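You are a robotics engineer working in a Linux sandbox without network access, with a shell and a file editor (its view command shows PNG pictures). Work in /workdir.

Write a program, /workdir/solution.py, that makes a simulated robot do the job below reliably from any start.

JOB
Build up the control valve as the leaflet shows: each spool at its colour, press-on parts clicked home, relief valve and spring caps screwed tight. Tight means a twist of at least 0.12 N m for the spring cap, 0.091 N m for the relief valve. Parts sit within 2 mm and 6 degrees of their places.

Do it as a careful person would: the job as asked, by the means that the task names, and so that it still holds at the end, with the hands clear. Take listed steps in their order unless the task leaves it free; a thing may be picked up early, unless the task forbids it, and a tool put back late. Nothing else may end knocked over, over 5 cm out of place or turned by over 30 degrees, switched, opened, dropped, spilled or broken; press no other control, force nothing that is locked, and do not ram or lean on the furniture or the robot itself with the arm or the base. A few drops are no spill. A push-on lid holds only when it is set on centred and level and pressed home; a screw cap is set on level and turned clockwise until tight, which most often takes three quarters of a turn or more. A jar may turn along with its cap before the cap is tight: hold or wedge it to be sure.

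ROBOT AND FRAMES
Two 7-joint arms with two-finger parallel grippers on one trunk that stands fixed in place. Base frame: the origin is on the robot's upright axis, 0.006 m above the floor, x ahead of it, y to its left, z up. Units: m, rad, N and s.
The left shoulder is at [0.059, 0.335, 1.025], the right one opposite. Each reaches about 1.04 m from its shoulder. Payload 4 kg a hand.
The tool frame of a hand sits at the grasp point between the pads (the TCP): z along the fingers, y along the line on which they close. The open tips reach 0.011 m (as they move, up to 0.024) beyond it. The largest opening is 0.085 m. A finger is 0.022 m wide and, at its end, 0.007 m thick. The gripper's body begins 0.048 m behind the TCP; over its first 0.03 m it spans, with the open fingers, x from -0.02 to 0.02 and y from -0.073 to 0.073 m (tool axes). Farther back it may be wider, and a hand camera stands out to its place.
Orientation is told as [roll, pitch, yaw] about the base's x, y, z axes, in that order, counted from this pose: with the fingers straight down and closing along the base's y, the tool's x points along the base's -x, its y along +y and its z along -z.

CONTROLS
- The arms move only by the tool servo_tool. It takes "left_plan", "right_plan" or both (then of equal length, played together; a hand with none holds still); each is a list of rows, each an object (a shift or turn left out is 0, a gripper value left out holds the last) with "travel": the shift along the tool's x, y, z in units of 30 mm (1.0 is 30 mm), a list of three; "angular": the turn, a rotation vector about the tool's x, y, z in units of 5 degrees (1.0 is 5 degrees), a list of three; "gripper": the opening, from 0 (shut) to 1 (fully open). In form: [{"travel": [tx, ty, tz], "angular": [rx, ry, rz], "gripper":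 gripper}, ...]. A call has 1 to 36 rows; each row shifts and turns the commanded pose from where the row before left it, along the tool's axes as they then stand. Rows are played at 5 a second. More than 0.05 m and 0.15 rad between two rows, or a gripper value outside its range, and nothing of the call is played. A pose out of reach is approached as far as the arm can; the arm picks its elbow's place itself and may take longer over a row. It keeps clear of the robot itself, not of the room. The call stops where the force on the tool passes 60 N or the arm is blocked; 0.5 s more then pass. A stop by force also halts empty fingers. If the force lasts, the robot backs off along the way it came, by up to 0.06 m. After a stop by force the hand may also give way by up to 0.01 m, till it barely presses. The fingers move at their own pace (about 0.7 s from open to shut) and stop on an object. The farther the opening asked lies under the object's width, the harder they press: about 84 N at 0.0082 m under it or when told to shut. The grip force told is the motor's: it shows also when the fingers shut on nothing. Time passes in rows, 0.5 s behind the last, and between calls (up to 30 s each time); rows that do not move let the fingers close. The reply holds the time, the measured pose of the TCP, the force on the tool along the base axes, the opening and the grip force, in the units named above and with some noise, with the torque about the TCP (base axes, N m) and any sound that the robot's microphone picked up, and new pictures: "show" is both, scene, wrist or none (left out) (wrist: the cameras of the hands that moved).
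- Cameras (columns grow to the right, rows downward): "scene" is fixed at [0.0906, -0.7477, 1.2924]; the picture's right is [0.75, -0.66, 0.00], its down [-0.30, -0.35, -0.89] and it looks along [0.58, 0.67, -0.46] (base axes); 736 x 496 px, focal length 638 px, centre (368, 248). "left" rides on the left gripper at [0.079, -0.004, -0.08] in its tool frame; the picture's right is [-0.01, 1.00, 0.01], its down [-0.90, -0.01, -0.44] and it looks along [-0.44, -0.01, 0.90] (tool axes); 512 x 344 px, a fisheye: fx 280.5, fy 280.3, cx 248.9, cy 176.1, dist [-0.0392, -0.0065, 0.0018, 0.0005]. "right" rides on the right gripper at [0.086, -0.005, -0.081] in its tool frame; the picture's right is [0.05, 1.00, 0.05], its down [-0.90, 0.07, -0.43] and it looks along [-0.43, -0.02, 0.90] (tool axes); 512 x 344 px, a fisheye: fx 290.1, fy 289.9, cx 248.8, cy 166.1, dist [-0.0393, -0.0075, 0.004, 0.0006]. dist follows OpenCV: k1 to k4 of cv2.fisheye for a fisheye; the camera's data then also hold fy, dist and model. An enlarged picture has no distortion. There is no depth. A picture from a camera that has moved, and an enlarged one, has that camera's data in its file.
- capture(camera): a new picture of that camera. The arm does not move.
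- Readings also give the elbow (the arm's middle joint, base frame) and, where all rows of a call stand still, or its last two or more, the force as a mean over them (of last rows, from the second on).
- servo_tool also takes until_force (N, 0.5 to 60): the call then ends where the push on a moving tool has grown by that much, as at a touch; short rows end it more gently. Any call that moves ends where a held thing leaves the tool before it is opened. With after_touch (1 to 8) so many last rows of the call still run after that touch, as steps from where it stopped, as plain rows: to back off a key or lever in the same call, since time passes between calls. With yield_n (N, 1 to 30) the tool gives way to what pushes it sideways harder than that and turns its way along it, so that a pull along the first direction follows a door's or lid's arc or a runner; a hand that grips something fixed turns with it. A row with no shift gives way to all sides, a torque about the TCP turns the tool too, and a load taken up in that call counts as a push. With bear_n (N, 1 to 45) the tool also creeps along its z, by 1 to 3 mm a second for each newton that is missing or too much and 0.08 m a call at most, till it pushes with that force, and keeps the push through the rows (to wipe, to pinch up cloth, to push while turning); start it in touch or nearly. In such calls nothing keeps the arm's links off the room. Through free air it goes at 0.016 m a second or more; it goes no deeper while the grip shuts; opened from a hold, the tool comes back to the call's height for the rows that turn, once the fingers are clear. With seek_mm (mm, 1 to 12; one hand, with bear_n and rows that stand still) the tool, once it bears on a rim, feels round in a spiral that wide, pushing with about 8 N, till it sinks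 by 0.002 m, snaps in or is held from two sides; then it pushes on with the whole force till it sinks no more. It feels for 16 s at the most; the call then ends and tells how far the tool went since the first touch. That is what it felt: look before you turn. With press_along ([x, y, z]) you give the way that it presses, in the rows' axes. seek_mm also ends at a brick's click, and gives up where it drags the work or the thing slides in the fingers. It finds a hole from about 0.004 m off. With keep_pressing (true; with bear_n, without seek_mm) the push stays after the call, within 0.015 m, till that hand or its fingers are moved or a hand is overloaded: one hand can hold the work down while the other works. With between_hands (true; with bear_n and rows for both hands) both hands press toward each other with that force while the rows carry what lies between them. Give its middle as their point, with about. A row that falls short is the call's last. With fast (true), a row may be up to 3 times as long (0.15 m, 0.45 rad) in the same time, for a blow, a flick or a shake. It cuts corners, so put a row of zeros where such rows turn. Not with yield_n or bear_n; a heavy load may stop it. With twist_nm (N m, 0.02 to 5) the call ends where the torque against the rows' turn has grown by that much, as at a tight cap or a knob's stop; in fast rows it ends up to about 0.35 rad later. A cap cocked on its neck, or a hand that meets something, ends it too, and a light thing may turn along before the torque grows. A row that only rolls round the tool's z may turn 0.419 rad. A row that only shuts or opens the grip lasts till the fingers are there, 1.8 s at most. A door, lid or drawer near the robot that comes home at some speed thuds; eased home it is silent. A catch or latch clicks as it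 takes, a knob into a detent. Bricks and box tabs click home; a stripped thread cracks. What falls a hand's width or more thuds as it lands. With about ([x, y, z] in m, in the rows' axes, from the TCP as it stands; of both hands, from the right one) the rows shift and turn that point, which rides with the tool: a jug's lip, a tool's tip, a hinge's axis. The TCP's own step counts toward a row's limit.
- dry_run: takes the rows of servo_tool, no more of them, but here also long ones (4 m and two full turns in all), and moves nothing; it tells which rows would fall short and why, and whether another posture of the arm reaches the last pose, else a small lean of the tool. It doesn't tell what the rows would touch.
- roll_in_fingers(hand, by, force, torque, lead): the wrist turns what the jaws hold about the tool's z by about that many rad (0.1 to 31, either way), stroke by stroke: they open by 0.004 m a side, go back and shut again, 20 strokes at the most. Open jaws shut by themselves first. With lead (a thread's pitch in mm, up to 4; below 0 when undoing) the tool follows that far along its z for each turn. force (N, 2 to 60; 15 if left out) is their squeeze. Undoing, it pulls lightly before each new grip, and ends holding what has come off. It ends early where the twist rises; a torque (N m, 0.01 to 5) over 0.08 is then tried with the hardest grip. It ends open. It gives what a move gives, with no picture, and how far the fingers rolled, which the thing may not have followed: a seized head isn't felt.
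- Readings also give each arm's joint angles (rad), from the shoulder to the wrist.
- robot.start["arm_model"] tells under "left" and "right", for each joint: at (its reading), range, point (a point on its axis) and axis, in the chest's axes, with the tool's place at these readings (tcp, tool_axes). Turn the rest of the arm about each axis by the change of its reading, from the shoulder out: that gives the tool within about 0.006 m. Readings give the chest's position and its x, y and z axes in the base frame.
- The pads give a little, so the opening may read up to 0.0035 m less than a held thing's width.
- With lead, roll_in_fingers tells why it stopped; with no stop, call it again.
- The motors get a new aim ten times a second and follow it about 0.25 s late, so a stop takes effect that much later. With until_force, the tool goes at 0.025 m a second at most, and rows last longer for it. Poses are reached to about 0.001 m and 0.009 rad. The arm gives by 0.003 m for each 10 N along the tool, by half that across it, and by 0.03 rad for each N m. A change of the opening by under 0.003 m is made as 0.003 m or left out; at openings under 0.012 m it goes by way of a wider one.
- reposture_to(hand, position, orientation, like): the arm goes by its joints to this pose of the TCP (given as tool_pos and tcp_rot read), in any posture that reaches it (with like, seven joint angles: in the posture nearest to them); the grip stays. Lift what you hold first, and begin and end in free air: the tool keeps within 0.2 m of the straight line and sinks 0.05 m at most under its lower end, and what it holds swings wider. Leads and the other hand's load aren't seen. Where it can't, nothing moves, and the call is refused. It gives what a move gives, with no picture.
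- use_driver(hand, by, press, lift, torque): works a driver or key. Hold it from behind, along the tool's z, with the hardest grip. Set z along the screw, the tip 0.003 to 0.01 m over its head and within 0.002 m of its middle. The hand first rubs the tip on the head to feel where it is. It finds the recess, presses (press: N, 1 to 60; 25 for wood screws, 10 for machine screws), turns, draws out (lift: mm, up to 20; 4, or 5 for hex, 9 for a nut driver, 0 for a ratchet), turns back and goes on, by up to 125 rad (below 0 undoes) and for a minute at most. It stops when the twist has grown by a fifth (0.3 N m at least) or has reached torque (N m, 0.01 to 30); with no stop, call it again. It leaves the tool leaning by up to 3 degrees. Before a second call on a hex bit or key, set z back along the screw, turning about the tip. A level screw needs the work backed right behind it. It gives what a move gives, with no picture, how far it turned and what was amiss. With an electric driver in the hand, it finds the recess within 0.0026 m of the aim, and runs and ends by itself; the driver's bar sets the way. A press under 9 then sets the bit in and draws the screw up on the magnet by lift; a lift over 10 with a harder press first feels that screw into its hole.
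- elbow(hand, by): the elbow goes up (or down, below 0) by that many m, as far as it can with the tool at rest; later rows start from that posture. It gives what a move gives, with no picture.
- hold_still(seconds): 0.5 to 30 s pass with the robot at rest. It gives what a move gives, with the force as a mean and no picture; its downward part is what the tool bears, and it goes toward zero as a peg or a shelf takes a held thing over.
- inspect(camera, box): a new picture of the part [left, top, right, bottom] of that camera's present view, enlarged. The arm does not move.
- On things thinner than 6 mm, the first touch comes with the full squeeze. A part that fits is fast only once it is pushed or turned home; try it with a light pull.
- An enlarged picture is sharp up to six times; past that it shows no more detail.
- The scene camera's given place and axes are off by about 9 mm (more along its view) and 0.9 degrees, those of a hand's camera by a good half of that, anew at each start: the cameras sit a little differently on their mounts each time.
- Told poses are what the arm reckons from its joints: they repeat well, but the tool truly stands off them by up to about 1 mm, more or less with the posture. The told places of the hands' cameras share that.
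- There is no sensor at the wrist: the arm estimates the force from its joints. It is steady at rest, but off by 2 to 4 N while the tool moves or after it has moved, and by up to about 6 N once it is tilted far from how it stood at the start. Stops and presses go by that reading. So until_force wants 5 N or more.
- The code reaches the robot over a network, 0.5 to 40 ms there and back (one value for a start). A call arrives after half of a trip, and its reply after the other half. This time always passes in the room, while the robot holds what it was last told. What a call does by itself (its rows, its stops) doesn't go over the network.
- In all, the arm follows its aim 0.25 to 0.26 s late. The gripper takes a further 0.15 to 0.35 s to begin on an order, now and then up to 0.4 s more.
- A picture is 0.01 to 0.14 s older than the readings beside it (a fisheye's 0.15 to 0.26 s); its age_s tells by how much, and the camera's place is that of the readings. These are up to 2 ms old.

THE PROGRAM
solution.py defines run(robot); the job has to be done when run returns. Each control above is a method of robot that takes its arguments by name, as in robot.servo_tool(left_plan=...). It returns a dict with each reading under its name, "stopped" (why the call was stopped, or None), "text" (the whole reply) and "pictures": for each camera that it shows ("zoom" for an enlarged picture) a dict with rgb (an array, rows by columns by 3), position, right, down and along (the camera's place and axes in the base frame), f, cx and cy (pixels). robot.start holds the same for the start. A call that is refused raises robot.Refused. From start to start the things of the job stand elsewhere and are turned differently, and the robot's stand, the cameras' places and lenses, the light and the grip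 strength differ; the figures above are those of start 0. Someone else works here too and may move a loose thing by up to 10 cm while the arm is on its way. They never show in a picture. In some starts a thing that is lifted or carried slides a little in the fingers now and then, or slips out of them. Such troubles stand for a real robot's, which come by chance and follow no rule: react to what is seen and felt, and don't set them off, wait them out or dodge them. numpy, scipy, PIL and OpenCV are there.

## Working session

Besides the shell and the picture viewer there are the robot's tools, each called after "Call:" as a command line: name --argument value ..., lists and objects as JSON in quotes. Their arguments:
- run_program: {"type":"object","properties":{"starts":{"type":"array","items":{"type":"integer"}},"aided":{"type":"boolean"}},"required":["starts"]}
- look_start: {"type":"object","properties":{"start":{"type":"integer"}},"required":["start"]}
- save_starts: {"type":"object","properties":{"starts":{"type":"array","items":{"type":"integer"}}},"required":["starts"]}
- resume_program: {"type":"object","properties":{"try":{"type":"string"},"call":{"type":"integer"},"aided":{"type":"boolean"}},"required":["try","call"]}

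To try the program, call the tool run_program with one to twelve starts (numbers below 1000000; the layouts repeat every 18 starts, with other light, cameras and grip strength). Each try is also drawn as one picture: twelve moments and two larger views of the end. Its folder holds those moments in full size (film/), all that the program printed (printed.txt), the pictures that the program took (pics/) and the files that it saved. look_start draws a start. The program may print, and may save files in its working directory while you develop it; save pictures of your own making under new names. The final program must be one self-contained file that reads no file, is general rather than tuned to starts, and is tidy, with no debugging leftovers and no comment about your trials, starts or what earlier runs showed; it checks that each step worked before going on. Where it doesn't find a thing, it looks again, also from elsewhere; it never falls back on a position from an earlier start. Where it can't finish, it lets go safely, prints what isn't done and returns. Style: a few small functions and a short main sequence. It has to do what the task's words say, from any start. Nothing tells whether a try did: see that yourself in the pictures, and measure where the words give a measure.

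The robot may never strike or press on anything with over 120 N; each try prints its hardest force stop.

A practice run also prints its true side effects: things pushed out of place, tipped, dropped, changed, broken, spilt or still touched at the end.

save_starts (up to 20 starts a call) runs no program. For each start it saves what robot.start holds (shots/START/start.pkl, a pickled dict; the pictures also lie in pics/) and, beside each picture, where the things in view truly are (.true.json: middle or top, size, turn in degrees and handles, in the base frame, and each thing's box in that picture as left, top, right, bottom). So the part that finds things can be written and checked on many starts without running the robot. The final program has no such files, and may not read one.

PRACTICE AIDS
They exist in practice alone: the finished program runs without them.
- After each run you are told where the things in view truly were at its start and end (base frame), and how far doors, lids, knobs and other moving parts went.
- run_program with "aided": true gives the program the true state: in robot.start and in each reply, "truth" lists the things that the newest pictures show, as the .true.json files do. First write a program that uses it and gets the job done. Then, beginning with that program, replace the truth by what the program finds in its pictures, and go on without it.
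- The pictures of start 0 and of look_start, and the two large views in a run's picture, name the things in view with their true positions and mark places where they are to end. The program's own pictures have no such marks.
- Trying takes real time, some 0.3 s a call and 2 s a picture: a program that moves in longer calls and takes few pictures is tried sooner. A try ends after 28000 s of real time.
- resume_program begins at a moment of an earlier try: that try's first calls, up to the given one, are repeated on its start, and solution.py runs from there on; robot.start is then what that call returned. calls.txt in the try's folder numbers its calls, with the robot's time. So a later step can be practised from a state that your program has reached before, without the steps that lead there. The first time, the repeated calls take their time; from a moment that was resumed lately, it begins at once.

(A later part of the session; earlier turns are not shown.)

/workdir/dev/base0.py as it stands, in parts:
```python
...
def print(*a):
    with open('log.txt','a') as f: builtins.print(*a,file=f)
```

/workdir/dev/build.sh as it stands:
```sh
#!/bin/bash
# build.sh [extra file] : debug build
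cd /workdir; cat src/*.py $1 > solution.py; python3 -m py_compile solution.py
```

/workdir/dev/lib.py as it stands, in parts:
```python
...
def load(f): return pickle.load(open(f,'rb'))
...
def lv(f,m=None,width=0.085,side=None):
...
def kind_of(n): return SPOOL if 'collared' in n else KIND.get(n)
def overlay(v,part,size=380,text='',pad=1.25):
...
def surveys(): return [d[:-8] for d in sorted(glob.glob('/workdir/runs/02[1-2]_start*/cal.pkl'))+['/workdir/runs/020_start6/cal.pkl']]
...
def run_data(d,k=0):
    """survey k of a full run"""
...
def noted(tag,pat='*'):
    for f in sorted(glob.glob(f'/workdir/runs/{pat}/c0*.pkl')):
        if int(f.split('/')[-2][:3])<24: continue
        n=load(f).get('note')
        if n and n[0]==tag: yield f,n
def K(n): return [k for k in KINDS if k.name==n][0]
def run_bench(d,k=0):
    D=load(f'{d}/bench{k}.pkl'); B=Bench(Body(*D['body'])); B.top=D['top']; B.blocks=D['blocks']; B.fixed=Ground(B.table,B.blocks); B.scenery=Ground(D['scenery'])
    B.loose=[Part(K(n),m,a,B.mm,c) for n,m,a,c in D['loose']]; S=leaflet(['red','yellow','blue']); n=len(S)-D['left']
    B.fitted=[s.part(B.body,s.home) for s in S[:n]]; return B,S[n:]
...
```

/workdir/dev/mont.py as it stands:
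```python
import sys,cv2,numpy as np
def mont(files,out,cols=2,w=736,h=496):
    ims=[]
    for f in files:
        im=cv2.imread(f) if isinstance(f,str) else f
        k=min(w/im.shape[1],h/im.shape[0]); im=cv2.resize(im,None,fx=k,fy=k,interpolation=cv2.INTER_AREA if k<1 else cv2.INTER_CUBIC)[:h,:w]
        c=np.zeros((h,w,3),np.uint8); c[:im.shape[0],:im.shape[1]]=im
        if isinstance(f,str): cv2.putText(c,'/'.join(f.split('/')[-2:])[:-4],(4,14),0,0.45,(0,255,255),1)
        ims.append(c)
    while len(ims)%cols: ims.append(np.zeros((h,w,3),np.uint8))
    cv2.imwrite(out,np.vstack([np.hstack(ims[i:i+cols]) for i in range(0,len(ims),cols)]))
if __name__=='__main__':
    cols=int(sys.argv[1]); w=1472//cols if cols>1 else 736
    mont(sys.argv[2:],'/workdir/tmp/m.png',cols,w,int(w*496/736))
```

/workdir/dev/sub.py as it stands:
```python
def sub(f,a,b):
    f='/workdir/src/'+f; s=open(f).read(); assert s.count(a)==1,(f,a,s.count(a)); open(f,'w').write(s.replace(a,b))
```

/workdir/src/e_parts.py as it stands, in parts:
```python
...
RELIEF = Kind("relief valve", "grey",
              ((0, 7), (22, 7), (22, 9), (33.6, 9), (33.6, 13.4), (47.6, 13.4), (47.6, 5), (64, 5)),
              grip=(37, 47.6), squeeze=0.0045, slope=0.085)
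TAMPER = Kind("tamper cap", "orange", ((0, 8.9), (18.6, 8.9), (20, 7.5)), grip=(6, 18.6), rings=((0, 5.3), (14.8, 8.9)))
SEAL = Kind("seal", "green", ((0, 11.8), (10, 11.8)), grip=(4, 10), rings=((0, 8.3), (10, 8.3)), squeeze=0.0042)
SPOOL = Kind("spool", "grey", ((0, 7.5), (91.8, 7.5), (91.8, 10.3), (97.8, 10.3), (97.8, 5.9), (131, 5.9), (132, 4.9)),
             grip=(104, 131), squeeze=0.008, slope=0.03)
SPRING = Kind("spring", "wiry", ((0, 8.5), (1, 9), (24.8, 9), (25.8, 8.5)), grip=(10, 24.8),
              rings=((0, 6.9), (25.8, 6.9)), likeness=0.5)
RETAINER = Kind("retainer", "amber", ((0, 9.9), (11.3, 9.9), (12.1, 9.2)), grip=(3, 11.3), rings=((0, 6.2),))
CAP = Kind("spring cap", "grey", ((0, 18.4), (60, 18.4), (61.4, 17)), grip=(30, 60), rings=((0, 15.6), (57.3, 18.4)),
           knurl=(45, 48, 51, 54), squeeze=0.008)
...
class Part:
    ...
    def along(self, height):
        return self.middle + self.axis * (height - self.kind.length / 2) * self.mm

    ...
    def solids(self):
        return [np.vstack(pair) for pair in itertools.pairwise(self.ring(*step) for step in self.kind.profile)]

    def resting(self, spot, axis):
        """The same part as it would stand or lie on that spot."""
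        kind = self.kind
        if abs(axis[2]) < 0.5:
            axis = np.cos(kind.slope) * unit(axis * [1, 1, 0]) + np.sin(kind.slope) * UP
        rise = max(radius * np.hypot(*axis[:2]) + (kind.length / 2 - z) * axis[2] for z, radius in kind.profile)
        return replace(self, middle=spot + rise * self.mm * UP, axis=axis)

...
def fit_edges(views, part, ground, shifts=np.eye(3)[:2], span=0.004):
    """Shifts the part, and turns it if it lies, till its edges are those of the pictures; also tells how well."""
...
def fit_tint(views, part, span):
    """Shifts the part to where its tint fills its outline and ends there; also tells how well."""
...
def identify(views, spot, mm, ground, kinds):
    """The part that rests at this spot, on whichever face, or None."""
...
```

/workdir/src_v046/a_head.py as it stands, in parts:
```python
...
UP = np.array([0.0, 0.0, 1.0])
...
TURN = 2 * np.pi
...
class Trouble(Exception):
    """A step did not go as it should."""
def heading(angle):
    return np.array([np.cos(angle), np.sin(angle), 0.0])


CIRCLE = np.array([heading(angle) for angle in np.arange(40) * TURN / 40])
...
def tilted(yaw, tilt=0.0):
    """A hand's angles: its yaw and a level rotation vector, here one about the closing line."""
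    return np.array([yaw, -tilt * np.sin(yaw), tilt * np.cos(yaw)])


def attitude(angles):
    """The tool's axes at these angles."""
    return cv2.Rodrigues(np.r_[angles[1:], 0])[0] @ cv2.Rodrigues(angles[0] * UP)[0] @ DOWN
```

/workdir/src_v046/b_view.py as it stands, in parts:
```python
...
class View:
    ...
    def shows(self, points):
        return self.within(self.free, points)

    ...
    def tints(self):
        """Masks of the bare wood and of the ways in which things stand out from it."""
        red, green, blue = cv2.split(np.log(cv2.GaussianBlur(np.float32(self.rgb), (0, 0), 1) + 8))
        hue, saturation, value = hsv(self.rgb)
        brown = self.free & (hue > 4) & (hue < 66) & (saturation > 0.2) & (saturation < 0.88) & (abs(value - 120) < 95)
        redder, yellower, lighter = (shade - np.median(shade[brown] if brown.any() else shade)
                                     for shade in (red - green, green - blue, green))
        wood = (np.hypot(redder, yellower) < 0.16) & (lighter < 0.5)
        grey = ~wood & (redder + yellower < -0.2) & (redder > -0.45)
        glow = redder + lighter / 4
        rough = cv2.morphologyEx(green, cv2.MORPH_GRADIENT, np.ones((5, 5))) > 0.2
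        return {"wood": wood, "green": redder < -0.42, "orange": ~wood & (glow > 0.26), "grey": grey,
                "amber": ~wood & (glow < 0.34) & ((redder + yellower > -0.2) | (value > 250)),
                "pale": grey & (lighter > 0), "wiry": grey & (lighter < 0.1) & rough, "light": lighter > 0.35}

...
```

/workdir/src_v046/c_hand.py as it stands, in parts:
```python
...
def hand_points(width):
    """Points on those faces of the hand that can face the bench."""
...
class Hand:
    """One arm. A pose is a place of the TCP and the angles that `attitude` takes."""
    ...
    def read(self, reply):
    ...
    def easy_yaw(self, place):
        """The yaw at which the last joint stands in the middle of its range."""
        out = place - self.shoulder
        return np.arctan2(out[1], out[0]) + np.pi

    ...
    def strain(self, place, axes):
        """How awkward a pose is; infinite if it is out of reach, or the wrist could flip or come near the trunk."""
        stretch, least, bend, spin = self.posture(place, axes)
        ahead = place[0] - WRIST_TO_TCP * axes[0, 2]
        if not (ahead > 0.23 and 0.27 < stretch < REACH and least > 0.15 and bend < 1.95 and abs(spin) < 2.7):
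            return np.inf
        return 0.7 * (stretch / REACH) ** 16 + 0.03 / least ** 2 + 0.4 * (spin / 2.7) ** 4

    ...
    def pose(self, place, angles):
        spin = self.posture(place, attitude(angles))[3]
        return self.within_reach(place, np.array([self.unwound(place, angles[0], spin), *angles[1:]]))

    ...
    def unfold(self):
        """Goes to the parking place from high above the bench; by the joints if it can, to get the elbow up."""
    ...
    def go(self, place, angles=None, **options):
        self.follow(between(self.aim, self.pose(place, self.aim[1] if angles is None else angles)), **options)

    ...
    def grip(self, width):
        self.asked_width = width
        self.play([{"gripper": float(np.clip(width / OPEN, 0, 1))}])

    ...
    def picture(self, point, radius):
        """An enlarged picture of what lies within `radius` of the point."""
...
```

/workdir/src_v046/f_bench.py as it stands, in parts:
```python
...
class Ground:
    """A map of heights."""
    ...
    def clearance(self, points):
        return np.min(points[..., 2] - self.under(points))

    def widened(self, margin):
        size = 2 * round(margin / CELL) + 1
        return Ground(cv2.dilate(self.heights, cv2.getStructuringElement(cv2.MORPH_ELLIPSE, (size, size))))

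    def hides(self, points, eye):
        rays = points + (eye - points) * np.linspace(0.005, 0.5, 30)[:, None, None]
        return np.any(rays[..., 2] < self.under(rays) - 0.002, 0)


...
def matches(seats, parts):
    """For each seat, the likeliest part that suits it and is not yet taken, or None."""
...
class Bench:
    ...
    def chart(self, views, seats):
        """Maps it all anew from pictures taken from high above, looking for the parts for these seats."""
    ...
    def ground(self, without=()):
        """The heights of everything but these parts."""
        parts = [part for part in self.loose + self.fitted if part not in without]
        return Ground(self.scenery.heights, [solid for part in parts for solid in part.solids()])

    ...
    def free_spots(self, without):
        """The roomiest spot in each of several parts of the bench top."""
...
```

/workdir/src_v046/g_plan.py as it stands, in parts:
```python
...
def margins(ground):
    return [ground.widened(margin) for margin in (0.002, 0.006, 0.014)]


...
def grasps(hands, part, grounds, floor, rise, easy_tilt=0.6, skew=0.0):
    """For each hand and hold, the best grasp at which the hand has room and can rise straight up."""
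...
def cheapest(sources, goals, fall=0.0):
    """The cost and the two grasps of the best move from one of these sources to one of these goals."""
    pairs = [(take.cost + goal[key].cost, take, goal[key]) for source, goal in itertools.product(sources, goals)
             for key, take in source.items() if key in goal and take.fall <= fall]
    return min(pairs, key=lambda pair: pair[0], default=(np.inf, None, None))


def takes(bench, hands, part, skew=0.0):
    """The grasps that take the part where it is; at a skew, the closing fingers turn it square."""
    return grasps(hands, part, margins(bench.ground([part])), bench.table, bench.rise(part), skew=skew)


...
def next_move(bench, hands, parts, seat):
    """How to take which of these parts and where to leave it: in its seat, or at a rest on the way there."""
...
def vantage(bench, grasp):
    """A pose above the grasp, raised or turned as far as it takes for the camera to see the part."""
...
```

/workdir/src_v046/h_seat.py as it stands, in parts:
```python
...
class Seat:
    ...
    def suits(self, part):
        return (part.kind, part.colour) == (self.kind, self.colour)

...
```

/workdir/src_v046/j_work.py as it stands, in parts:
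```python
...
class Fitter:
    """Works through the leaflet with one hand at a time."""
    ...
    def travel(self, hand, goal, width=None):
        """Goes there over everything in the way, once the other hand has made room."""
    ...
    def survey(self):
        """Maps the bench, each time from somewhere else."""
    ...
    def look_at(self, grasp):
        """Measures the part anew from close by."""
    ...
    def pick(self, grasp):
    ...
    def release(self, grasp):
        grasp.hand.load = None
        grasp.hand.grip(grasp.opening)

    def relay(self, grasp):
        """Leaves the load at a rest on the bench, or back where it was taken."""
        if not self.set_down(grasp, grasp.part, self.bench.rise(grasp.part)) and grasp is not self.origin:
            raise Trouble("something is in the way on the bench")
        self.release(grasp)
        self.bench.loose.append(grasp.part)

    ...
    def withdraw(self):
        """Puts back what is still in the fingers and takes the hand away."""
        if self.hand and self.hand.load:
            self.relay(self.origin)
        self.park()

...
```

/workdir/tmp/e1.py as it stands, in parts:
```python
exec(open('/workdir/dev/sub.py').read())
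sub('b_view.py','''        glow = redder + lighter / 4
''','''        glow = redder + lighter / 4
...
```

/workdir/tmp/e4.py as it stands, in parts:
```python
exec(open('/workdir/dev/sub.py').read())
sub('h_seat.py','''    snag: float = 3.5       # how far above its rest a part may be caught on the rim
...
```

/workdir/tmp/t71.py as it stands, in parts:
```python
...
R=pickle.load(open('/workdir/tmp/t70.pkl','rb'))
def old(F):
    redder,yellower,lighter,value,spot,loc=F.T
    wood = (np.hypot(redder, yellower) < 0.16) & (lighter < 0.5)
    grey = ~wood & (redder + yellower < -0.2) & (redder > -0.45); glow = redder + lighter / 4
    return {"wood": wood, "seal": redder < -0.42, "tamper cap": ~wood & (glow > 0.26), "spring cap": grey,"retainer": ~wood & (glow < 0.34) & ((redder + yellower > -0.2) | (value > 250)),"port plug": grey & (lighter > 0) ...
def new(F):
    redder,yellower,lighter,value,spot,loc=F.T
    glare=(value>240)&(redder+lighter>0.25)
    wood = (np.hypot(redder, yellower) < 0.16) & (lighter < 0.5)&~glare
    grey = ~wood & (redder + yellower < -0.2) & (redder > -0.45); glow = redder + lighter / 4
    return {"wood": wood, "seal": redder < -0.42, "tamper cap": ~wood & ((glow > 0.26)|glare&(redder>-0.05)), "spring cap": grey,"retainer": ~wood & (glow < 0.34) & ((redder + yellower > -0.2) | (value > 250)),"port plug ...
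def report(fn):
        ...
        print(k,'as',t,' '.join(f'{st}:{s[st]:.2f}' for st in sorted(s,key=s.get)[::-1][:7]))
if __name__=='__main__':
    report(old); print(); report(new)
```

```bash
cd /workdir && sed -i 's/glare=(value>240)&(redder+lighter>0.25)/glare=(value>235)\&(redder+lighter>0.2)/; s/redder>-0.05/redder>0/' tmp/t71.py && python3 tmp/t71.py | tail -9; python3 - <<'E'
exec(open('/workdir/tmp/t71.py').read().replace("__main__","x"))
s={st:max((old(F)['wood']&~new(F)['wood']).mean() for n,F in o if n=='wood') for st,o in R.items()}
print(sorted(((round(v,4),k) for k,v in s.items()),reverse=True)[:5])
exec(open('/workdir/dev/sub.py').read())
sub('b_view.py','''        wood = (np.hypot(redder, yellower) < 0.16) & (lighter < 0.5)
''','''        glare = (value > 235) & (redder + lighter > 0.2)
        wood = (np.hypot(redder, yellower) < 0.16) & (lighter < 0.5) & ~glare
''')
sub('b_view.py','''        return {"wood": wood, "green": redder < -0.42, "orange": ~wood & (glow > 0.26), "grey": grey,
''','''        return {"wood": wood, "green": redder < -0.42, "grey": grey,
                "orange": ~wood & (glow > 0.26) | glare & (redder > 0),
''')
E
cat > dev/recheck.py <<'E'
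# recheck.py [glob] : reruns chart() offline on every saved survey and compares with truth / the saved result
exec(open('/workdir/dev/lib.py').read())
import multiprocessing,io,contextlib,collections
cv2.setNumThreads(1)
def one(f):
    d=os.path.dirname(f); k=int(f.split('bench')[-1][:-4])
    try: views,body,parts,D=run_data(d,k)
    except Exception as e: return None
    if len(views)<8: return None
    B,S=run_bench(d,k); old=B.loose; S=S[D.get('seated',0):]
    cols=[p.colour for p in old if p.kind is SPOOL]; cols+=[c for c in ('red','yellow','blue') if c not in cols]
    for s,c in zip([s for s in S if s.kind is SPOOL],cols): s.colour=c
    with contextlib.redirect_stdout(io.StringIO()): B.chart(views,S)
    notes=[f'MISSING {s}' for s,p in zip(S,matches(S,B.loose)) if not p]
    for p in B.loose:
        same=[q for q in (parts+old) if q.kind is p.kind and np.linalg.norm(p.middle-q.middle)<0.007]
        if not same: notes.append(f'NEW {p.kind.name} {p.middle.round(3)} {p.likeness:.2f}')
        elif abs(same[0].axis[2]-p.axis[2])>0.6 and not (p.kind in (SEAL,SPRING) and abs(same[0].axis[2])==abs(p.axis[2])): notes.append(f'POSE {p.kind.name} {p.middle.round(3)}')
    return f[14:],notes,[(p.kind.name,abs(p.axis[2])>0.5,p.likeness) for p in B.loose],len(S)-len(old)
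if __name__=='__main__':
    F=sorted(glob.glob('/workdir/runs/'+(sys.argv[1] if len(sys.argv)>1 else '0[3-9]*')+'/bench[0-9]*.pkl'))
    with multiprocessing.Pool(2) as P: R=list(filter(None,P.map(one,F,1)))
    print(len(R),'surveys')
    for f,n,_,m in R:
        if n or m: print(f,'was missing',m,n)
    G=collections.defaultdict(list)
    for r in R:
        for k,u,l in r[2]: G[k,bool(u)].append(l)
    for k,v in sorted(G.items()): print(k,len(v),np.sort(v)[:4].round(2))
E
time timeout 560 python3 dev/recheck.py '0[45]*'
```

```text
wood 71:0.982 1097:0.982 107:0.983 100:0.984 118:0.986 115:0.987 87:0.991 median 0.997
tamper cap 101:0.890 142:0.976 1109:0.979 1037:0.982 56:0.983 105:0.987 119:0.988 median 1.0
retainer 75:0.781 85:0.802 1080:0.814 1074:0.834 111:0.884 1098:0.886 107:0.891 median 0.996
seal 104:0.639 103:0.656 1029:0.656 122:0.662 107:0.665 72:0.668 75:0.670 median 0.713
port plug 123:0.815 108:0.854 1029:0.927 132:0.967 81:0.970 102:0.978 1109:0.979 median 1.0
spring 123:0.779 58:0.805 132:0.823 112:0.823 108:0.828 1064:0.831 109:0.834 median 0.896
spring cap 1029:0.755 123:0.795 132:0.879 111:0.906 1109:0.918 108:0.934 58:0.944 median 0.994
retainer as tamper cap 85:0.77 119:0.51 123:0.45 60:0.34 58:0.30 75:0.22 117:0.22
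tamper cap as retainer 142:0.99 116:0.76 101:0.65 56:0.54 102:0.21 113:0.18 1080:0.17
[(np.float64(0.0), '88'), (np.float64(0.0), '87'), (np.float64(0.0), '86'), (np.float64(0.0), '85'), (np.float64(0.0), '81')]
56 surveys
041_start108/bench1.pkl was missing 0 ['MISSING seal']
041_start75/bench1.pkl was missing 0 ['MISSING seal', 'NEW seal [ 0.647 -0.186  0.87 ] 0.58']
044_start112/bench1.pkl was missing 0 ['POSE retainer [ 0.581 -0.254  0.739]']
044_start112/bench2.pkl was missing 0 ['POSE retainer [ 0.581 -0.253  0.739]']
044_start118/bench1.pkl was missing 0 ['POSE retainer [ 0.491 -0.209  0.751]']
044_start118/bench2.pkl was missing 0 ['POSE retainer [ 0.492 -0.209  0.751]']
045_start132/bench0.pkl was missing 1 []
047_start142/bench0.pkl was missing 1 []
048_start142/bench0.pkl was missing 1 []
('port plug', True) 93 [0.67 0.68 0.71 0.73]
('relief valve', True) 48 [0.66 0.67 0.72 0.72]
('retainer', True) 162 [0.6  0.64 0.68 0.69]
('seal', True) 148 [0.58 0.6  0.66 0.67]
('spool', True) 154 [0.63 0.63 0.64 0.64]
('spring', False) 16 [0.56 0.56 0.6  0.63]
('spring', True) 142 [0.53 0.55 0.59 0.6 ]
('spring cap', False) 162 [0.64 0.66 0.67 0.67]
('spring cap', True) 4 [0.72 0.77 0.84 0.92]
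('tamper cap', False) 6 [0.65 0.68 0.7  0.71]
('tamper cap', True) 42 [0.73 0.75 0.75 0.75]
real	3m21.759s
user	6m26.089s
sys	0m8.867s
```

```bash
cd /workdir && cat > tmp/t72.py <<'E'
exec(open('/workdir/dev/lib.py').read())
ims=[]
for d,k,xy in (('044_start112',1,(0.581,-0.254)),('044_start118',1,(0.491,-0.209))):
    d='/workdir/runs/'+d
    views,body,parts,D=run_data(d,k); B,S=run_bench(d,k)
    t=min(parts,key=lambda p:np.linalg.norm(p.middle[:2]-xy)); print('truth',t.middle,t.axis,[q for v in views for q in v.truth if np.allclose(q['centre'],t.middle)][:1])
    spot=np.r_[xy,B.table]; p=identify(views,spot,B.mm,B.fixed,[RETAINER])
    vs=[v for v in views if v.shows(spot) and not B.fixed.hides(p.middle[None],v.place)[0]]
    if abs(t.axis[2])<0.5:
        for a in np.arange(8)*np.pi/4:
            q,fl=fit_tint(vs,t.resting(spot,heading(a)),0.008); q,e=fit_edges(vs,q,B.fixed); print(round(a,2),round(fl,2),round(e,2),q.axis.round(2))
    ims+=[overlay(v,p,200,'',1.8) for v in vs]
mont(ims,'tmp/m.png',7,200,200)
E
python3 tmp/t72.py
```

```text
truth [ 0.582 -0.255  0.743] [-1.  0.  0.] [{'name': 'spring retainer', 'centre': [0.582, -0.255, 0.743], 'size': [0.022, 0.022, 0.013], 'yaw': 180.0, 'tilt': 84, 'foot_top_z': [0.728, 0.758]}]
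identify [ 0.581 -0.254] 4 | retainer 1 0.64 | retainer 0 0.63 | retainer 0 0.62
0.0 0.76 0.32 [ 0.98 -0.22  0.  ]
0.79 0.84 0.37 [0.29 0.96 0.  ]
1.57 0.82 0.37 [0.29 0.96 0.  ]
2.36 0.72 0.31 [-0.98  0.17  0.  ]
3.14 0.73 0.31 [-0.98  0.18  0.  ]
3.93 0.82 0.35 [-0.3  -0.95  0.  ]
4.71 0.82 0.35 [-0.29 -0.96  0.  ]
5.5 0.76 0.32 [ 0.98 -0.22  0.  ]
truth [ 0.492 -0.211  0.752] [-0. -0. -1.] [{'name': 'spring retainer', 'centre': [0.492, -0.211, 0.752], 'size': [0.019, 0.019, 0.012], 'yaw': 150.0, 'tilt': 180, 'foot_top_z': [0.746, 0.758]}]
identify [ 0.491 -0.209] 4 | retainer 1 0.79 | retainer -1 0.73 | retainer 0 0.54
```

View /workdir/tmp/m.png

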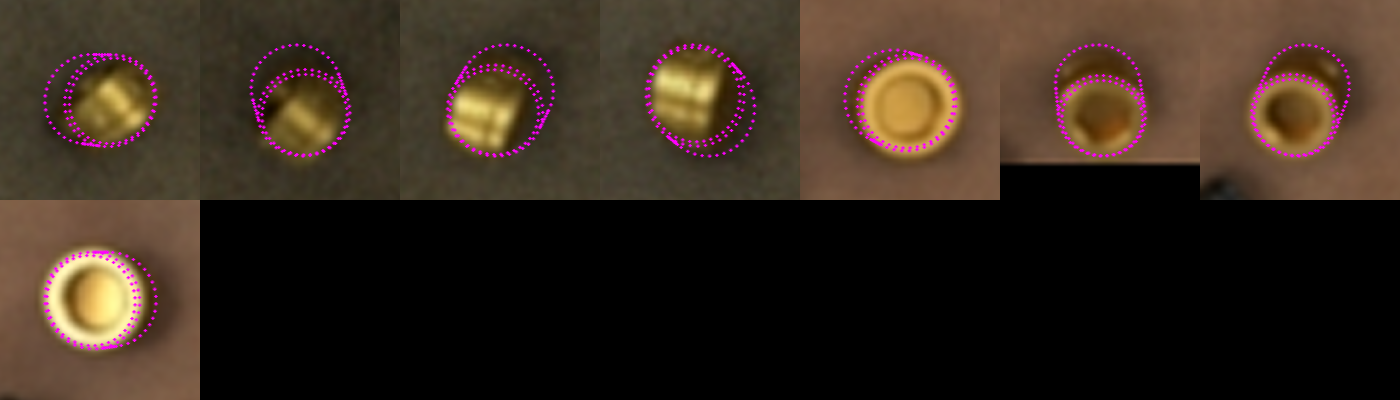

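```bash
cd /workdir
cat > tmp/t73.py <<'E'
exec(open('/workdir/dev/lib.py').read())
for f,n in noted('look'):
    T=[t for t in load(f)['truth'] or [] if kind_of(t['name']) is K(n[1]) and np.linalg.norm(np.array(t['centre'])-n[2])<0.012]
    if T and n[1] in ('retainer','tamper cap','seal','port plug') and T[0]['tilt']>30 and not (n[1]=='seal' and T[0]['tilt']>150):
        if n[1]!='retainer' and T[0]['tilt']<150: continue
        v=lv(f); print(f[14:],T[0]['tilt'],end=' ')
        identify([v],np.r_[n[2][:2],n[5]],n[4],Ground(0),[K(n[1])])
E
python3 tmp/t73.py
cat > tmp/x_tumble.py <<'E'


def drop(self, part, rng, spot):
    bench = self.bench
    seat = [s for s in self.seats if s.suits(part)][0]
    take, _ = next_move(bench, self.hands, [part], seat)
    self.look_at(take); take, _ = next_move(bench, self.hands, [take.part], seat); self.pick(take)
    hand = take.hand; ground = bench.ground().widened(0.02); ground.heights[ground.heights < bench.table + 0.002] = 0
    spots = list(bench.free_spots([]))
    for _ in range(300):
        spot = spots[rng.integers(6)]
        angles = tilted(rng.uniform(0, TURN), rng.uniform(1.0, 1.15)); axes = attitude(angles)
        points = np.vstack([hand_points(round(take.opening, 3))] + hand.load.solids()) @ axes.T
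        place = spot - axes @ hand.load.middle * [1, 1, 0] + (0.006 - points[:, 2].min()) * UP
        if hand.strain(place, axes) < np.inf and ground.clearance(place + points) > 0.01:
            break
    else:
        raise Trouble('no place')
    self.travel(hand, hand.pose(place, angles))
    self.release(take); hand.go(hand.aim[0] + 0.08 * UP)
    bench.loose.append(replace(part, kind=CAP, middle=spot + 0.0 * UP))

def turn_over(f, part, axis_list):
    """lays the part at a rest with one of these axes"""
    bench = f.bench; grounds = margins(bench.ground([part]))
    goals = [grasps(f.hands, part.resting(spot, axis), grounds, bench.table, 0.03) for spot in bench.free_spots([part]) for axis in axis_list]
    _, take, leave = cheapest([takes(bench, f.hands, part)], goals, 0.002)
    if not take:
        raise Trouble('no way')
    f.pick(take); f.relay(leave); return leave.part

def looks(f, part, rng):
    T = list(takes(f.bench, f.hands, replace(part.resting(np.r_[part.middle[:2], f.bench.table], UP))).values()) if False else []
    hand = f.hand
    for turn in (0, 0.9, -0.9):
        yaw = hand.easy_yaw(part.middle) + turn + rng.uniform(-0.4, 0.4)
        f.travel(hand, hand.pose(part.middle + 0.095 * UP, tilted(yaw, rng.uniform(-0.2, 0.2))), 0.04)
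        DBG['note'] = ('look', part.kind.name, part.middle, part.axis, f.bench.mm, f.bench.table)
        hand.picture(part.middle, 0.04 + part.kind.length * part.mm / 2)

def run(robot):
    robot = Spy(robot)
    pos = np.array(robot.start['pictures']['scene']['position'])
    rng = np.random.default_rng(int(abs(pos * [1, 7, 31]).sum() * 1e4))
    hands = [Hand(robot, side) for side in ("right", "left")]
    for hand in hands:
        hand.unfold()
    f = Fitter(hands); f.survey()
    R = [p for p in f.bench.loose if p.kind is RETAINER]
    todo = [(R[0], 2), (R[1], 1), (R[2], 1)] + [([p for p in f.bench.loose if p.kind is k][0], n) for k, n in ((TAMPER, rng.integers(1, 3)), (SEAL, 1), (RELIEF, 1))]
    for part, n in todo:
        try:
            part = turn_over(f, part, list(CIRCLE[::5]))
            if n > 1:
                f.look_at(min(takes(f.bench, hands, part).values(), key=lambda t: t.cost))
                part = turn_over(f, part, [-UP])
            for take in rng.permutation(sorted(takes(f.bench, hands, part).values(), key=lambda t: t.cost)[:40])[:3]:
                f.travel(take.hand, vantage(f.bench, take), take.opening)
                DBG['note'] = ('look', part.kind.name, part.middle, part.axis, f.bench.mm, f.bench.table)
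                take.hand.picture(part.along(part.kind.grip[0]), 0.04 + part.kind.length * part.mm / 2)
        except Trouble as t:
            log('TROUBLE', part.kind.name, t); f.withdraw()
    for _ in range(2):
        f.withdraw(); f.survey()
E
python3 - <<'E'
import re
s=open('/workdir/tmp/x_tumble.py').read()
s=re.sub(r'def drop\(.*?(?=def turn_over)','',s,flags=re.S); s=re.sub(r'def looks\(.*?(?=def run)','',s,flags=re.S)
open('/workdir/tmp/x_tumble.py','w').write(s)
E
dev/build.sh tmp/x_tumble.py
```

```text
(no output)
```

Call:
run_program --starts '[1074,1109,1107,1064,142,1097]' --aided true

```text
start 1074: the program ran to its end; ended at 589 s after 258 calls; force stops 0; side effects: none; picture: runs/058_start1074/film.png
truly, at the start (base frame, m): red-collared spool middle [0.673, 0.343, 0.802], turned -54.0 degrees; centring spring middle [0.608, -0.212, 0.747], turned -101.0 degrees; yellow-collared spool middle [0.676, 0.295, 0.802], turned 87.0 degrees; centring spring middle [0.558, -0.34, 0.747], turned 80.0 degrees; blue-collared spool middle [0.679, 0.247, 0.802], turned 112.0 degrees; centring spring middle [0.579, -0.417, 0.747], turned -22.0 degrees; port plug middle [0.508, 0.065, 0.746], turned -37.0 degrees; port plug middle [0.631, -0.254, 0.746], turned 115.0 degrees; relief valve middle [0.682, 0.199, 0.806], turned -7.0 degrees; tamper cap middle [0.426, 0.232, 0.744], turned 13.0 degrees; spool seal middle [0.669, -0.437, 0.74], turned 71.0 degrees; spool seal middle [0.508, -0.011, 0.74], turned 90.0 degrees; spool seal middle [0.504, 0.199, 0.74], turned -51.0 degrees; spring retainer middle [0.705, -0.282, 0.74], turned 146.0 degrees; spring retainer middle [0.567, 0.149, 0.74], turned 75.0 degrees; spring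 retainer middle [0.579, -0.374, 0.74], turned 29.0 degrees
truly, at the end (base frame, m): red-collared spool middle [0.673, 0.343, 0.802], turned -54.0 degrees; centring spring middle [0.608, -0.212, 0.747], turned -101.0 degrees; yellow-collared spool middle [0.676, 0.295, 0.802], turned 87.0 degrees; centring spring middle [0.558, -0.34, 0.747], turned 80.0 degrees; blue-collared spool middle [0.679, 0.247, 0.802], turned 112.0 degrees; centring spring middle [0.579, -0.417, 0.747], turned -22.0 degrees; port plug middle [0.508, 0.065, 0.746], turned -37.0 degrees; port plug middle [0.631, -0.254, 0.746], turned 115.0 degrees; relief valve middle [0.664, -0.548, 0.746], turned 0.0 degrees; tamper cap middle [0.76, -0.392, 0.744], turned 174.0 degrees; spool seal middle [0.669, -0.437, 0.74], turned 71.0 degrees; spool seal middle [0.508, -0.011, 0.74], turned 90.0 degrees; spool seal middle [0.55, 0.251, 0.746], turned 0.0 degrees; spring retainer middle [0.674, -0.34, 0.74], turned 7.0 degrees; spring retainer middle [0.47, 0.13, 0.744], turned 0.0 degrees; spring retainer middle [0.559, -0.262, 0.744], turned 0.0 degrees

start 1109: the program ran to its end; ended at 596 s after 259 calls; force stops 0; side effects: none; picture: runs/058_start1109/film.png
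truly, at the start (base frame, m): blue-collared spool middle [0.57, 0.28, 0.808], turned 55.0 degrees; centring spring middle [0.661, 0.36, 0.747], turned 167.0 degrees; yellow-collared spool middle [0.574, 0.333, 0.808], turned 103.0 degrees; centring spring middle [0.572, -0.259, 0.747], turned 89.0 degrees; red-collared spool middle [0.565, 0.227, 0.808], turned 164.0 degrees; centring spring middle [0.677, -0.167, 0.747], turned -162.0 degrees; port plug middle [0.558, -0.445, 0.746], turned -163.0 degrees; port plug middle [0.679, 0.039, 0.746], turned -41.0 degrees; relief valve middle [0.56, 0.174, 0.812], turned -76.0 degrees; tamper cap middle [0.712, -0.149, 0.744], turned 47.0 degrees; spool seal middle [0.436, 0.109, 0.739], turned -83.0 degrees; spool seal middle [0.572, -0.296, 0.739], turned 46.0 degrees; spool seal middle [0.414, 0.234, 0.739], turned 156.0 degrees; spring retainer middle [0.505, -0.034, 0.74], turned -120.0 degrees; spring retainer middle [0.57, -0.397, 0.74], turned 88.0 degrees; spring retainer middle [0.703, -0.038, 0.74], turned -140.0 degrees
truly, at the end (base frame, m):

start 1107: the program ran to its end; ended at 536 s after 239 calls; force stops 0; side effects: none; picture: runs/058_start1107/film.png
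truly, at the start (base frame, m): blue-collared spool middle [0.706, 0.202, 0.817], turned 79.0 degrees; centring spring middle [0.65, 0.369, 0.762], turned 19.0 degrees; yellow-collared spool middle [0.708, 0.154, 0.817], turned 47.0 degrees; centring spring middle [0.547, 0.252, 0.762], turned -120.0 degrees; red-collared spool middle [0.705, 0.251, 0.817], turned -24.0 degrees; centring spring middle [0.394, -0.162, 0.762], turned -22.0 degrees; port plug middle [0.62, -0.277, 0.76], turned 158.0 degrees; port plug middle [0.48, 0.213, 0.76], turned 5.0 degrees; relief valve middle [0.709, 0.106, 0.82], turned 85.0 degrees; tamper cap middle [0.477, 0.015, 0.759], turned 87.0 degrees; spool seal middle [0.465, -0.058, 0.754], turned 171.0 degrees; spool seal middle [0.583, -0.416, 0.754], turned 133.0 degrees; spool seal middle [0.451, 0.072, 0.754], turned -31.0 degrees; spring retainer middle [0.448, 0.175, 0.755], turned -160.0 degrees; spring retainer middle [0.538, 0.108, 0.755], turned -124.0 degrees; spring retainer middle [0.539, -0.208, 0.755], turned -164.0 degrees
truly, at the end (base frame, m): blue-collared spool middle [0.706, 0.202, 0.817], turned 79.0 degrees; centring spring middle [0.65, 0.369, 0.762], turned 19.0 degrees; yellow-collared spool middle [0.708, 0.154, 0.817], turned 47.0 degrees; centring spring middle [0.547, 0.252, 0.762], turned -120.0 degrees; red-collared spool middle [0.705, 0.251, 0.817], turned -24.0 degrees; centring spring middle [0.394, -0.162, 0.762], turned -22.0 degrees; port plug middle [0.62, -0.277, 0.76], turned 158.0 degrees; port plug middle [0.48, 0.213, 0.76], turned 5.0 degrees; relief valve middle [0.64, -0.45, 0.761], turned 167.0 degrees; tamper cap middle [0.64, -0.363, 0.758], turned -179.0 degrees; spool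 seal middle [0.465, -0.058, 0.754], turned 171.0 degrees; spool seal middle [0.56, -0.437, 0.76], turned -180.0 degrees; spool seal middle [0.451, 0.072, 0.754], turned -31.0 degrees; spring retainer middle [0.642, -0.514, 0.759], turned -178.0 degrees; spring retainer middle [0.697, -0.42, 0.755], turned 173.0 degrees; spring retainer middle [0.541, 0.36, 0.759], turned 166.0 degrees

start 1064: the program ran to its end; ended at 594 s after 244 calls; force stops 0; side effects: none; picture: runs/058_start1064/film.png
truly, at the start (base frame, m): red-collared spool middle [0.564, 0.322, 0.805], turned -1.0 degrees; centring spring middle [0.516, -0.042, 0.746], turned 1.0 degrees; yellow-collared spool middle [0.561, 0.374, 0.805], turned -146.0 degrees; centring spring middle [0.758, 0.287, 0.746], turned 173.0 degrees; blue-collared spool middle [0.558, 0.425, 0.805], turned -99.0 degrees; centring spring middle [0.537, -0.178, 0.746], turned 89.0 degrees; port plug middle [0.438, 0.188, 0.744], turned 3.0 degrees; port plug middle [0.57, -0.193, 0.744], turned -103.0 degrees; relief valve middle [0.567, 0.271, 0.809], turned -148.0 degrees; tamper cap middle [0.667, 0.304, 0.743], turned -178.0 degrees; spool seal middle [0.498, 0.038, 0.738], turned -76.0 degrees; spool seal middle [0.68, -0.079, 0.738], turned 61.0 degrees; spool seal middle [0.557, -0.1, 0.738], turned 126.0 degrees; spring retainer middle [0.755, -0.104, 0.739], turned 120.0 degrees; spring retainer middle [0.433, 0.377, 0.739], turned 153.0 degrees; spring retainer middle [0.483, 0.133, 0.739], turned -33.0 degrees
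truly, at the end (base frame, m): red-collared spool middle [0.564, 0.322, 0.805], turned -1.0 degrees; centring spring middle [0.516, -0.042, 0.746], turned 1.0 degrees; yellow-collared spool middle [0.561, 0.374, 0.805], turned -146.0 degrees; centring spring middle [0.758, 0.287, 0.746], turned 173.0 degrees; blue-collared spool middle [0.558, 0.425, 0.805], turned -99.0 degrees; centring spring middle [0.537, -0.178, 0.746], turned 89.0 degrees; port plug middle [0.438, 0.188, 0.744], turned 3.0 degrees; port plug middle [0.57, -0.193, 0.744], turned -103.0 degrees; relief valve middle [0.536, -0.251, 0.745], turned -174.0 degrees; tamper cap middle [0.682, 0.42, 0.741], turned -178.0 degrees; spool seal middle [0.581, -0.305, 0.744], turned 0.0 degrees; spool seal middle [0.68, -0.079, 0.738], turned 61.0 degrees; spool seal middle [0.557, -0.1, 0.738], turned 126.0 degrees; spring retainer middle [0.444, 0.081, 0.743], turned -180.0 degrees; spring retainer middle [0.66, -0.419, 0.739], turned 7.0 degrees; spring retainer middle [0.448, 0.3, 0.743], turned 178.0 degrees

start 142: the program ran to its end; ended at 647 s after 270 calls; force stops 0; side effects: none; picture: runs/058_start142/film.png
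truly, at the start (base frame, m): blue-collared spool middle [0.686, 0.253, 0.809], turned -177.0 degrees; centring spring middle [0.534, -0.24, 0.754], turned 162.0 degrees; yellow-collared spool middle [0.681, 0.157, 0.809], turned -18.0 degrees; centring spring middle [0.509, 0.062, 0.754], turned 162.0 degrees; red-collared spool middle [0.683, 0.205, 0.809], turned 166.0 degrees; centring spring middle [0.555, 0.326, 0.754], turned 69.0 degrees; port plug middle [0.62, -0.314, 0.753], turned 15.0 degrees; port plug middle [0.436, -0.466, 0.753], turned -164.0 degrees; relief valve middle [0.679, 0.109, 0.813], turned -44.0 degrees; tamper cap middle [0.558, -0.029, 0.752], turned 152.0 degrees; spool seal middle [0.623, -0.386, 0.747], turned -139.0 degrees; spool seal middle [0.684, -0.216, 0.747], turned -115.0 degrees; spool seal middle [0.723, -0.287, 0.747], turned -122.0 degrees; spring retainer middle [0.482, 0.185, 0.748], turned -107.0 degrees; spring retainer middle [0.533, 0.147, 0.748], turned 69.0 degrees; spring retainer middle [0.496, -0.296, 0.748], turned 145.0 degrees
truly, at the end (base frame, m): blue-collared spool middle [0.686, 0.253, 0.809], turned -177.0 degrees; centring spring middle [0.534, -0.24, 0.754], turned 162.0 degrees; yellow-collared spool middle [0.681, 0.157, 0.809], turned -18.0 degrees; centring spring middle [0.509, 0.062, 0.754], turned 162.0 degrees; red-collared spool middle [0.683, 0.205, 0.809], turned 166.0 degrees; centring spring middle [0.555, 0.326, 0.754], turned 69.0 degrees; port plug middle [0.62, -0.314, 0.753], turned 15.0 degrees; port plug middle [0.436, -0.466, 0.753], turned -164.0 degrees; relief valve middle [0.482, -0.181, 0.754], turned -5.0 degrees; tamper cap middle [0.55, 0.218, 0.752], turned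 -97.0 degrees; spool seal middle [0.623, -0.386, 0.747], turned -139.0 degrees; spool seal middle [0.684, -0.216, 0.747], turned -115.0 degrees; spool seal middle [0.661, -0.492, 0.753], turned -45.0 degrees; spring retainer middle [0.477, -0.302, 0.751], turned -177.0 degrees; spring retainer middle [0.495, -0.097, 0.751], turned 178.0 degrees; spring retainer middle [0.66, 0.421, 0.748], turned 139.0 degrees

start 1097: the program ran to its end; ended at 541 s after 228 calls; force stops 0; side effects: none; picture: runs/058_start1097/film.png
truly, at the start (base frame, m): blue-collared spool middle [0.52, 0.264, 0.811], turned -179.0 degrees; centring spring middle [0.445, 0.095, 0.751], turned -16.0 degrees; yellow-collared spool middle [0.577, 0.174, 0.811], turned 64.0 degrees; centring spring middle [0.38, -0.266, 0.751], turned -158.0 degrees; red-collared spool middle [0.549, 0.219, 0.811], turned -106.0 degrees; centring spring middle [0.423, -0.181, 0.751], turned 94.0 degrees; port plug middle [0.53, 0.42, 0.75], turned 43.0 degrees; port plug middle [0.512, -0.368, 0.75], turned -174.0 degrees; relief valve middle [0.605, 0.13, 0.816], turned 36.0 degrees; tamper cap middle [0.372, 0.061, 0.748], turned -151.0 degrees; spool seal middle [0.454, 0.139, 0.743], turned -30.0 degrees; spool seal middle [0.523, -0.192, 0.743], turned -6.0 degrees; spool seal middle [0.423, -0.05, 0.743], turned -74.0 degrees; spring retainer middle [0.471, -0.458, 0.744], turned 149.0 degrees; spring retainer middle [0.753, -0.33, 0.744], turned -167.0 degrees; spring retainer middle [0.37, 0.187, 0.744], turned -136.0 degrees
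truly, at the end (base frame, m): blue-collared spool middle [0.52, 0.264, 0.811], turned -179.0 degrees; centring spring middle [0.445, 0.095, 0.751], turned -16.0 degrees; yellow-collared spool middle [0.577, 0.174, 0.811], turned 64.0 degrees; centring spring middle [0.38, -0.266, 0.751], turned -158.0 degrees; red-collared spool middle [0.549, 0.219, 0.811], turned -106.0 degrees; centring spring middle [0.423, -0.181, 0.751], turned 94.0 degrees; port plug middle [0.53, 0.42, 0.75], turned 43.0 degrees; port plug middle [0.512, -0.368, 0.75], turned -174.0 degrees; relief valve middle [0.54, -0.262, 0.75], turned 97.0 degrees; tamper cap middle [0.634, 0.315, 0.748], turned 172.0 degrees; spool seal middle [0.454, 0.139, 0.743], turned -30.0 degrees; spool seal middle [0.401, 0.066, 0.75], turned 45.0 degrees; spool seal middle [0.423, -0.05, 0.743], turned -74.0 degrees; spring retainer middle [0.388, 0.121, 0.748], turned -135.0 degrees; spring retainer middle [0.428, 0.021, 0.748], turned -132.0 degrees; spring retainer middle [0.366, 0.194, 0.744], turned -136.0 degrees
```

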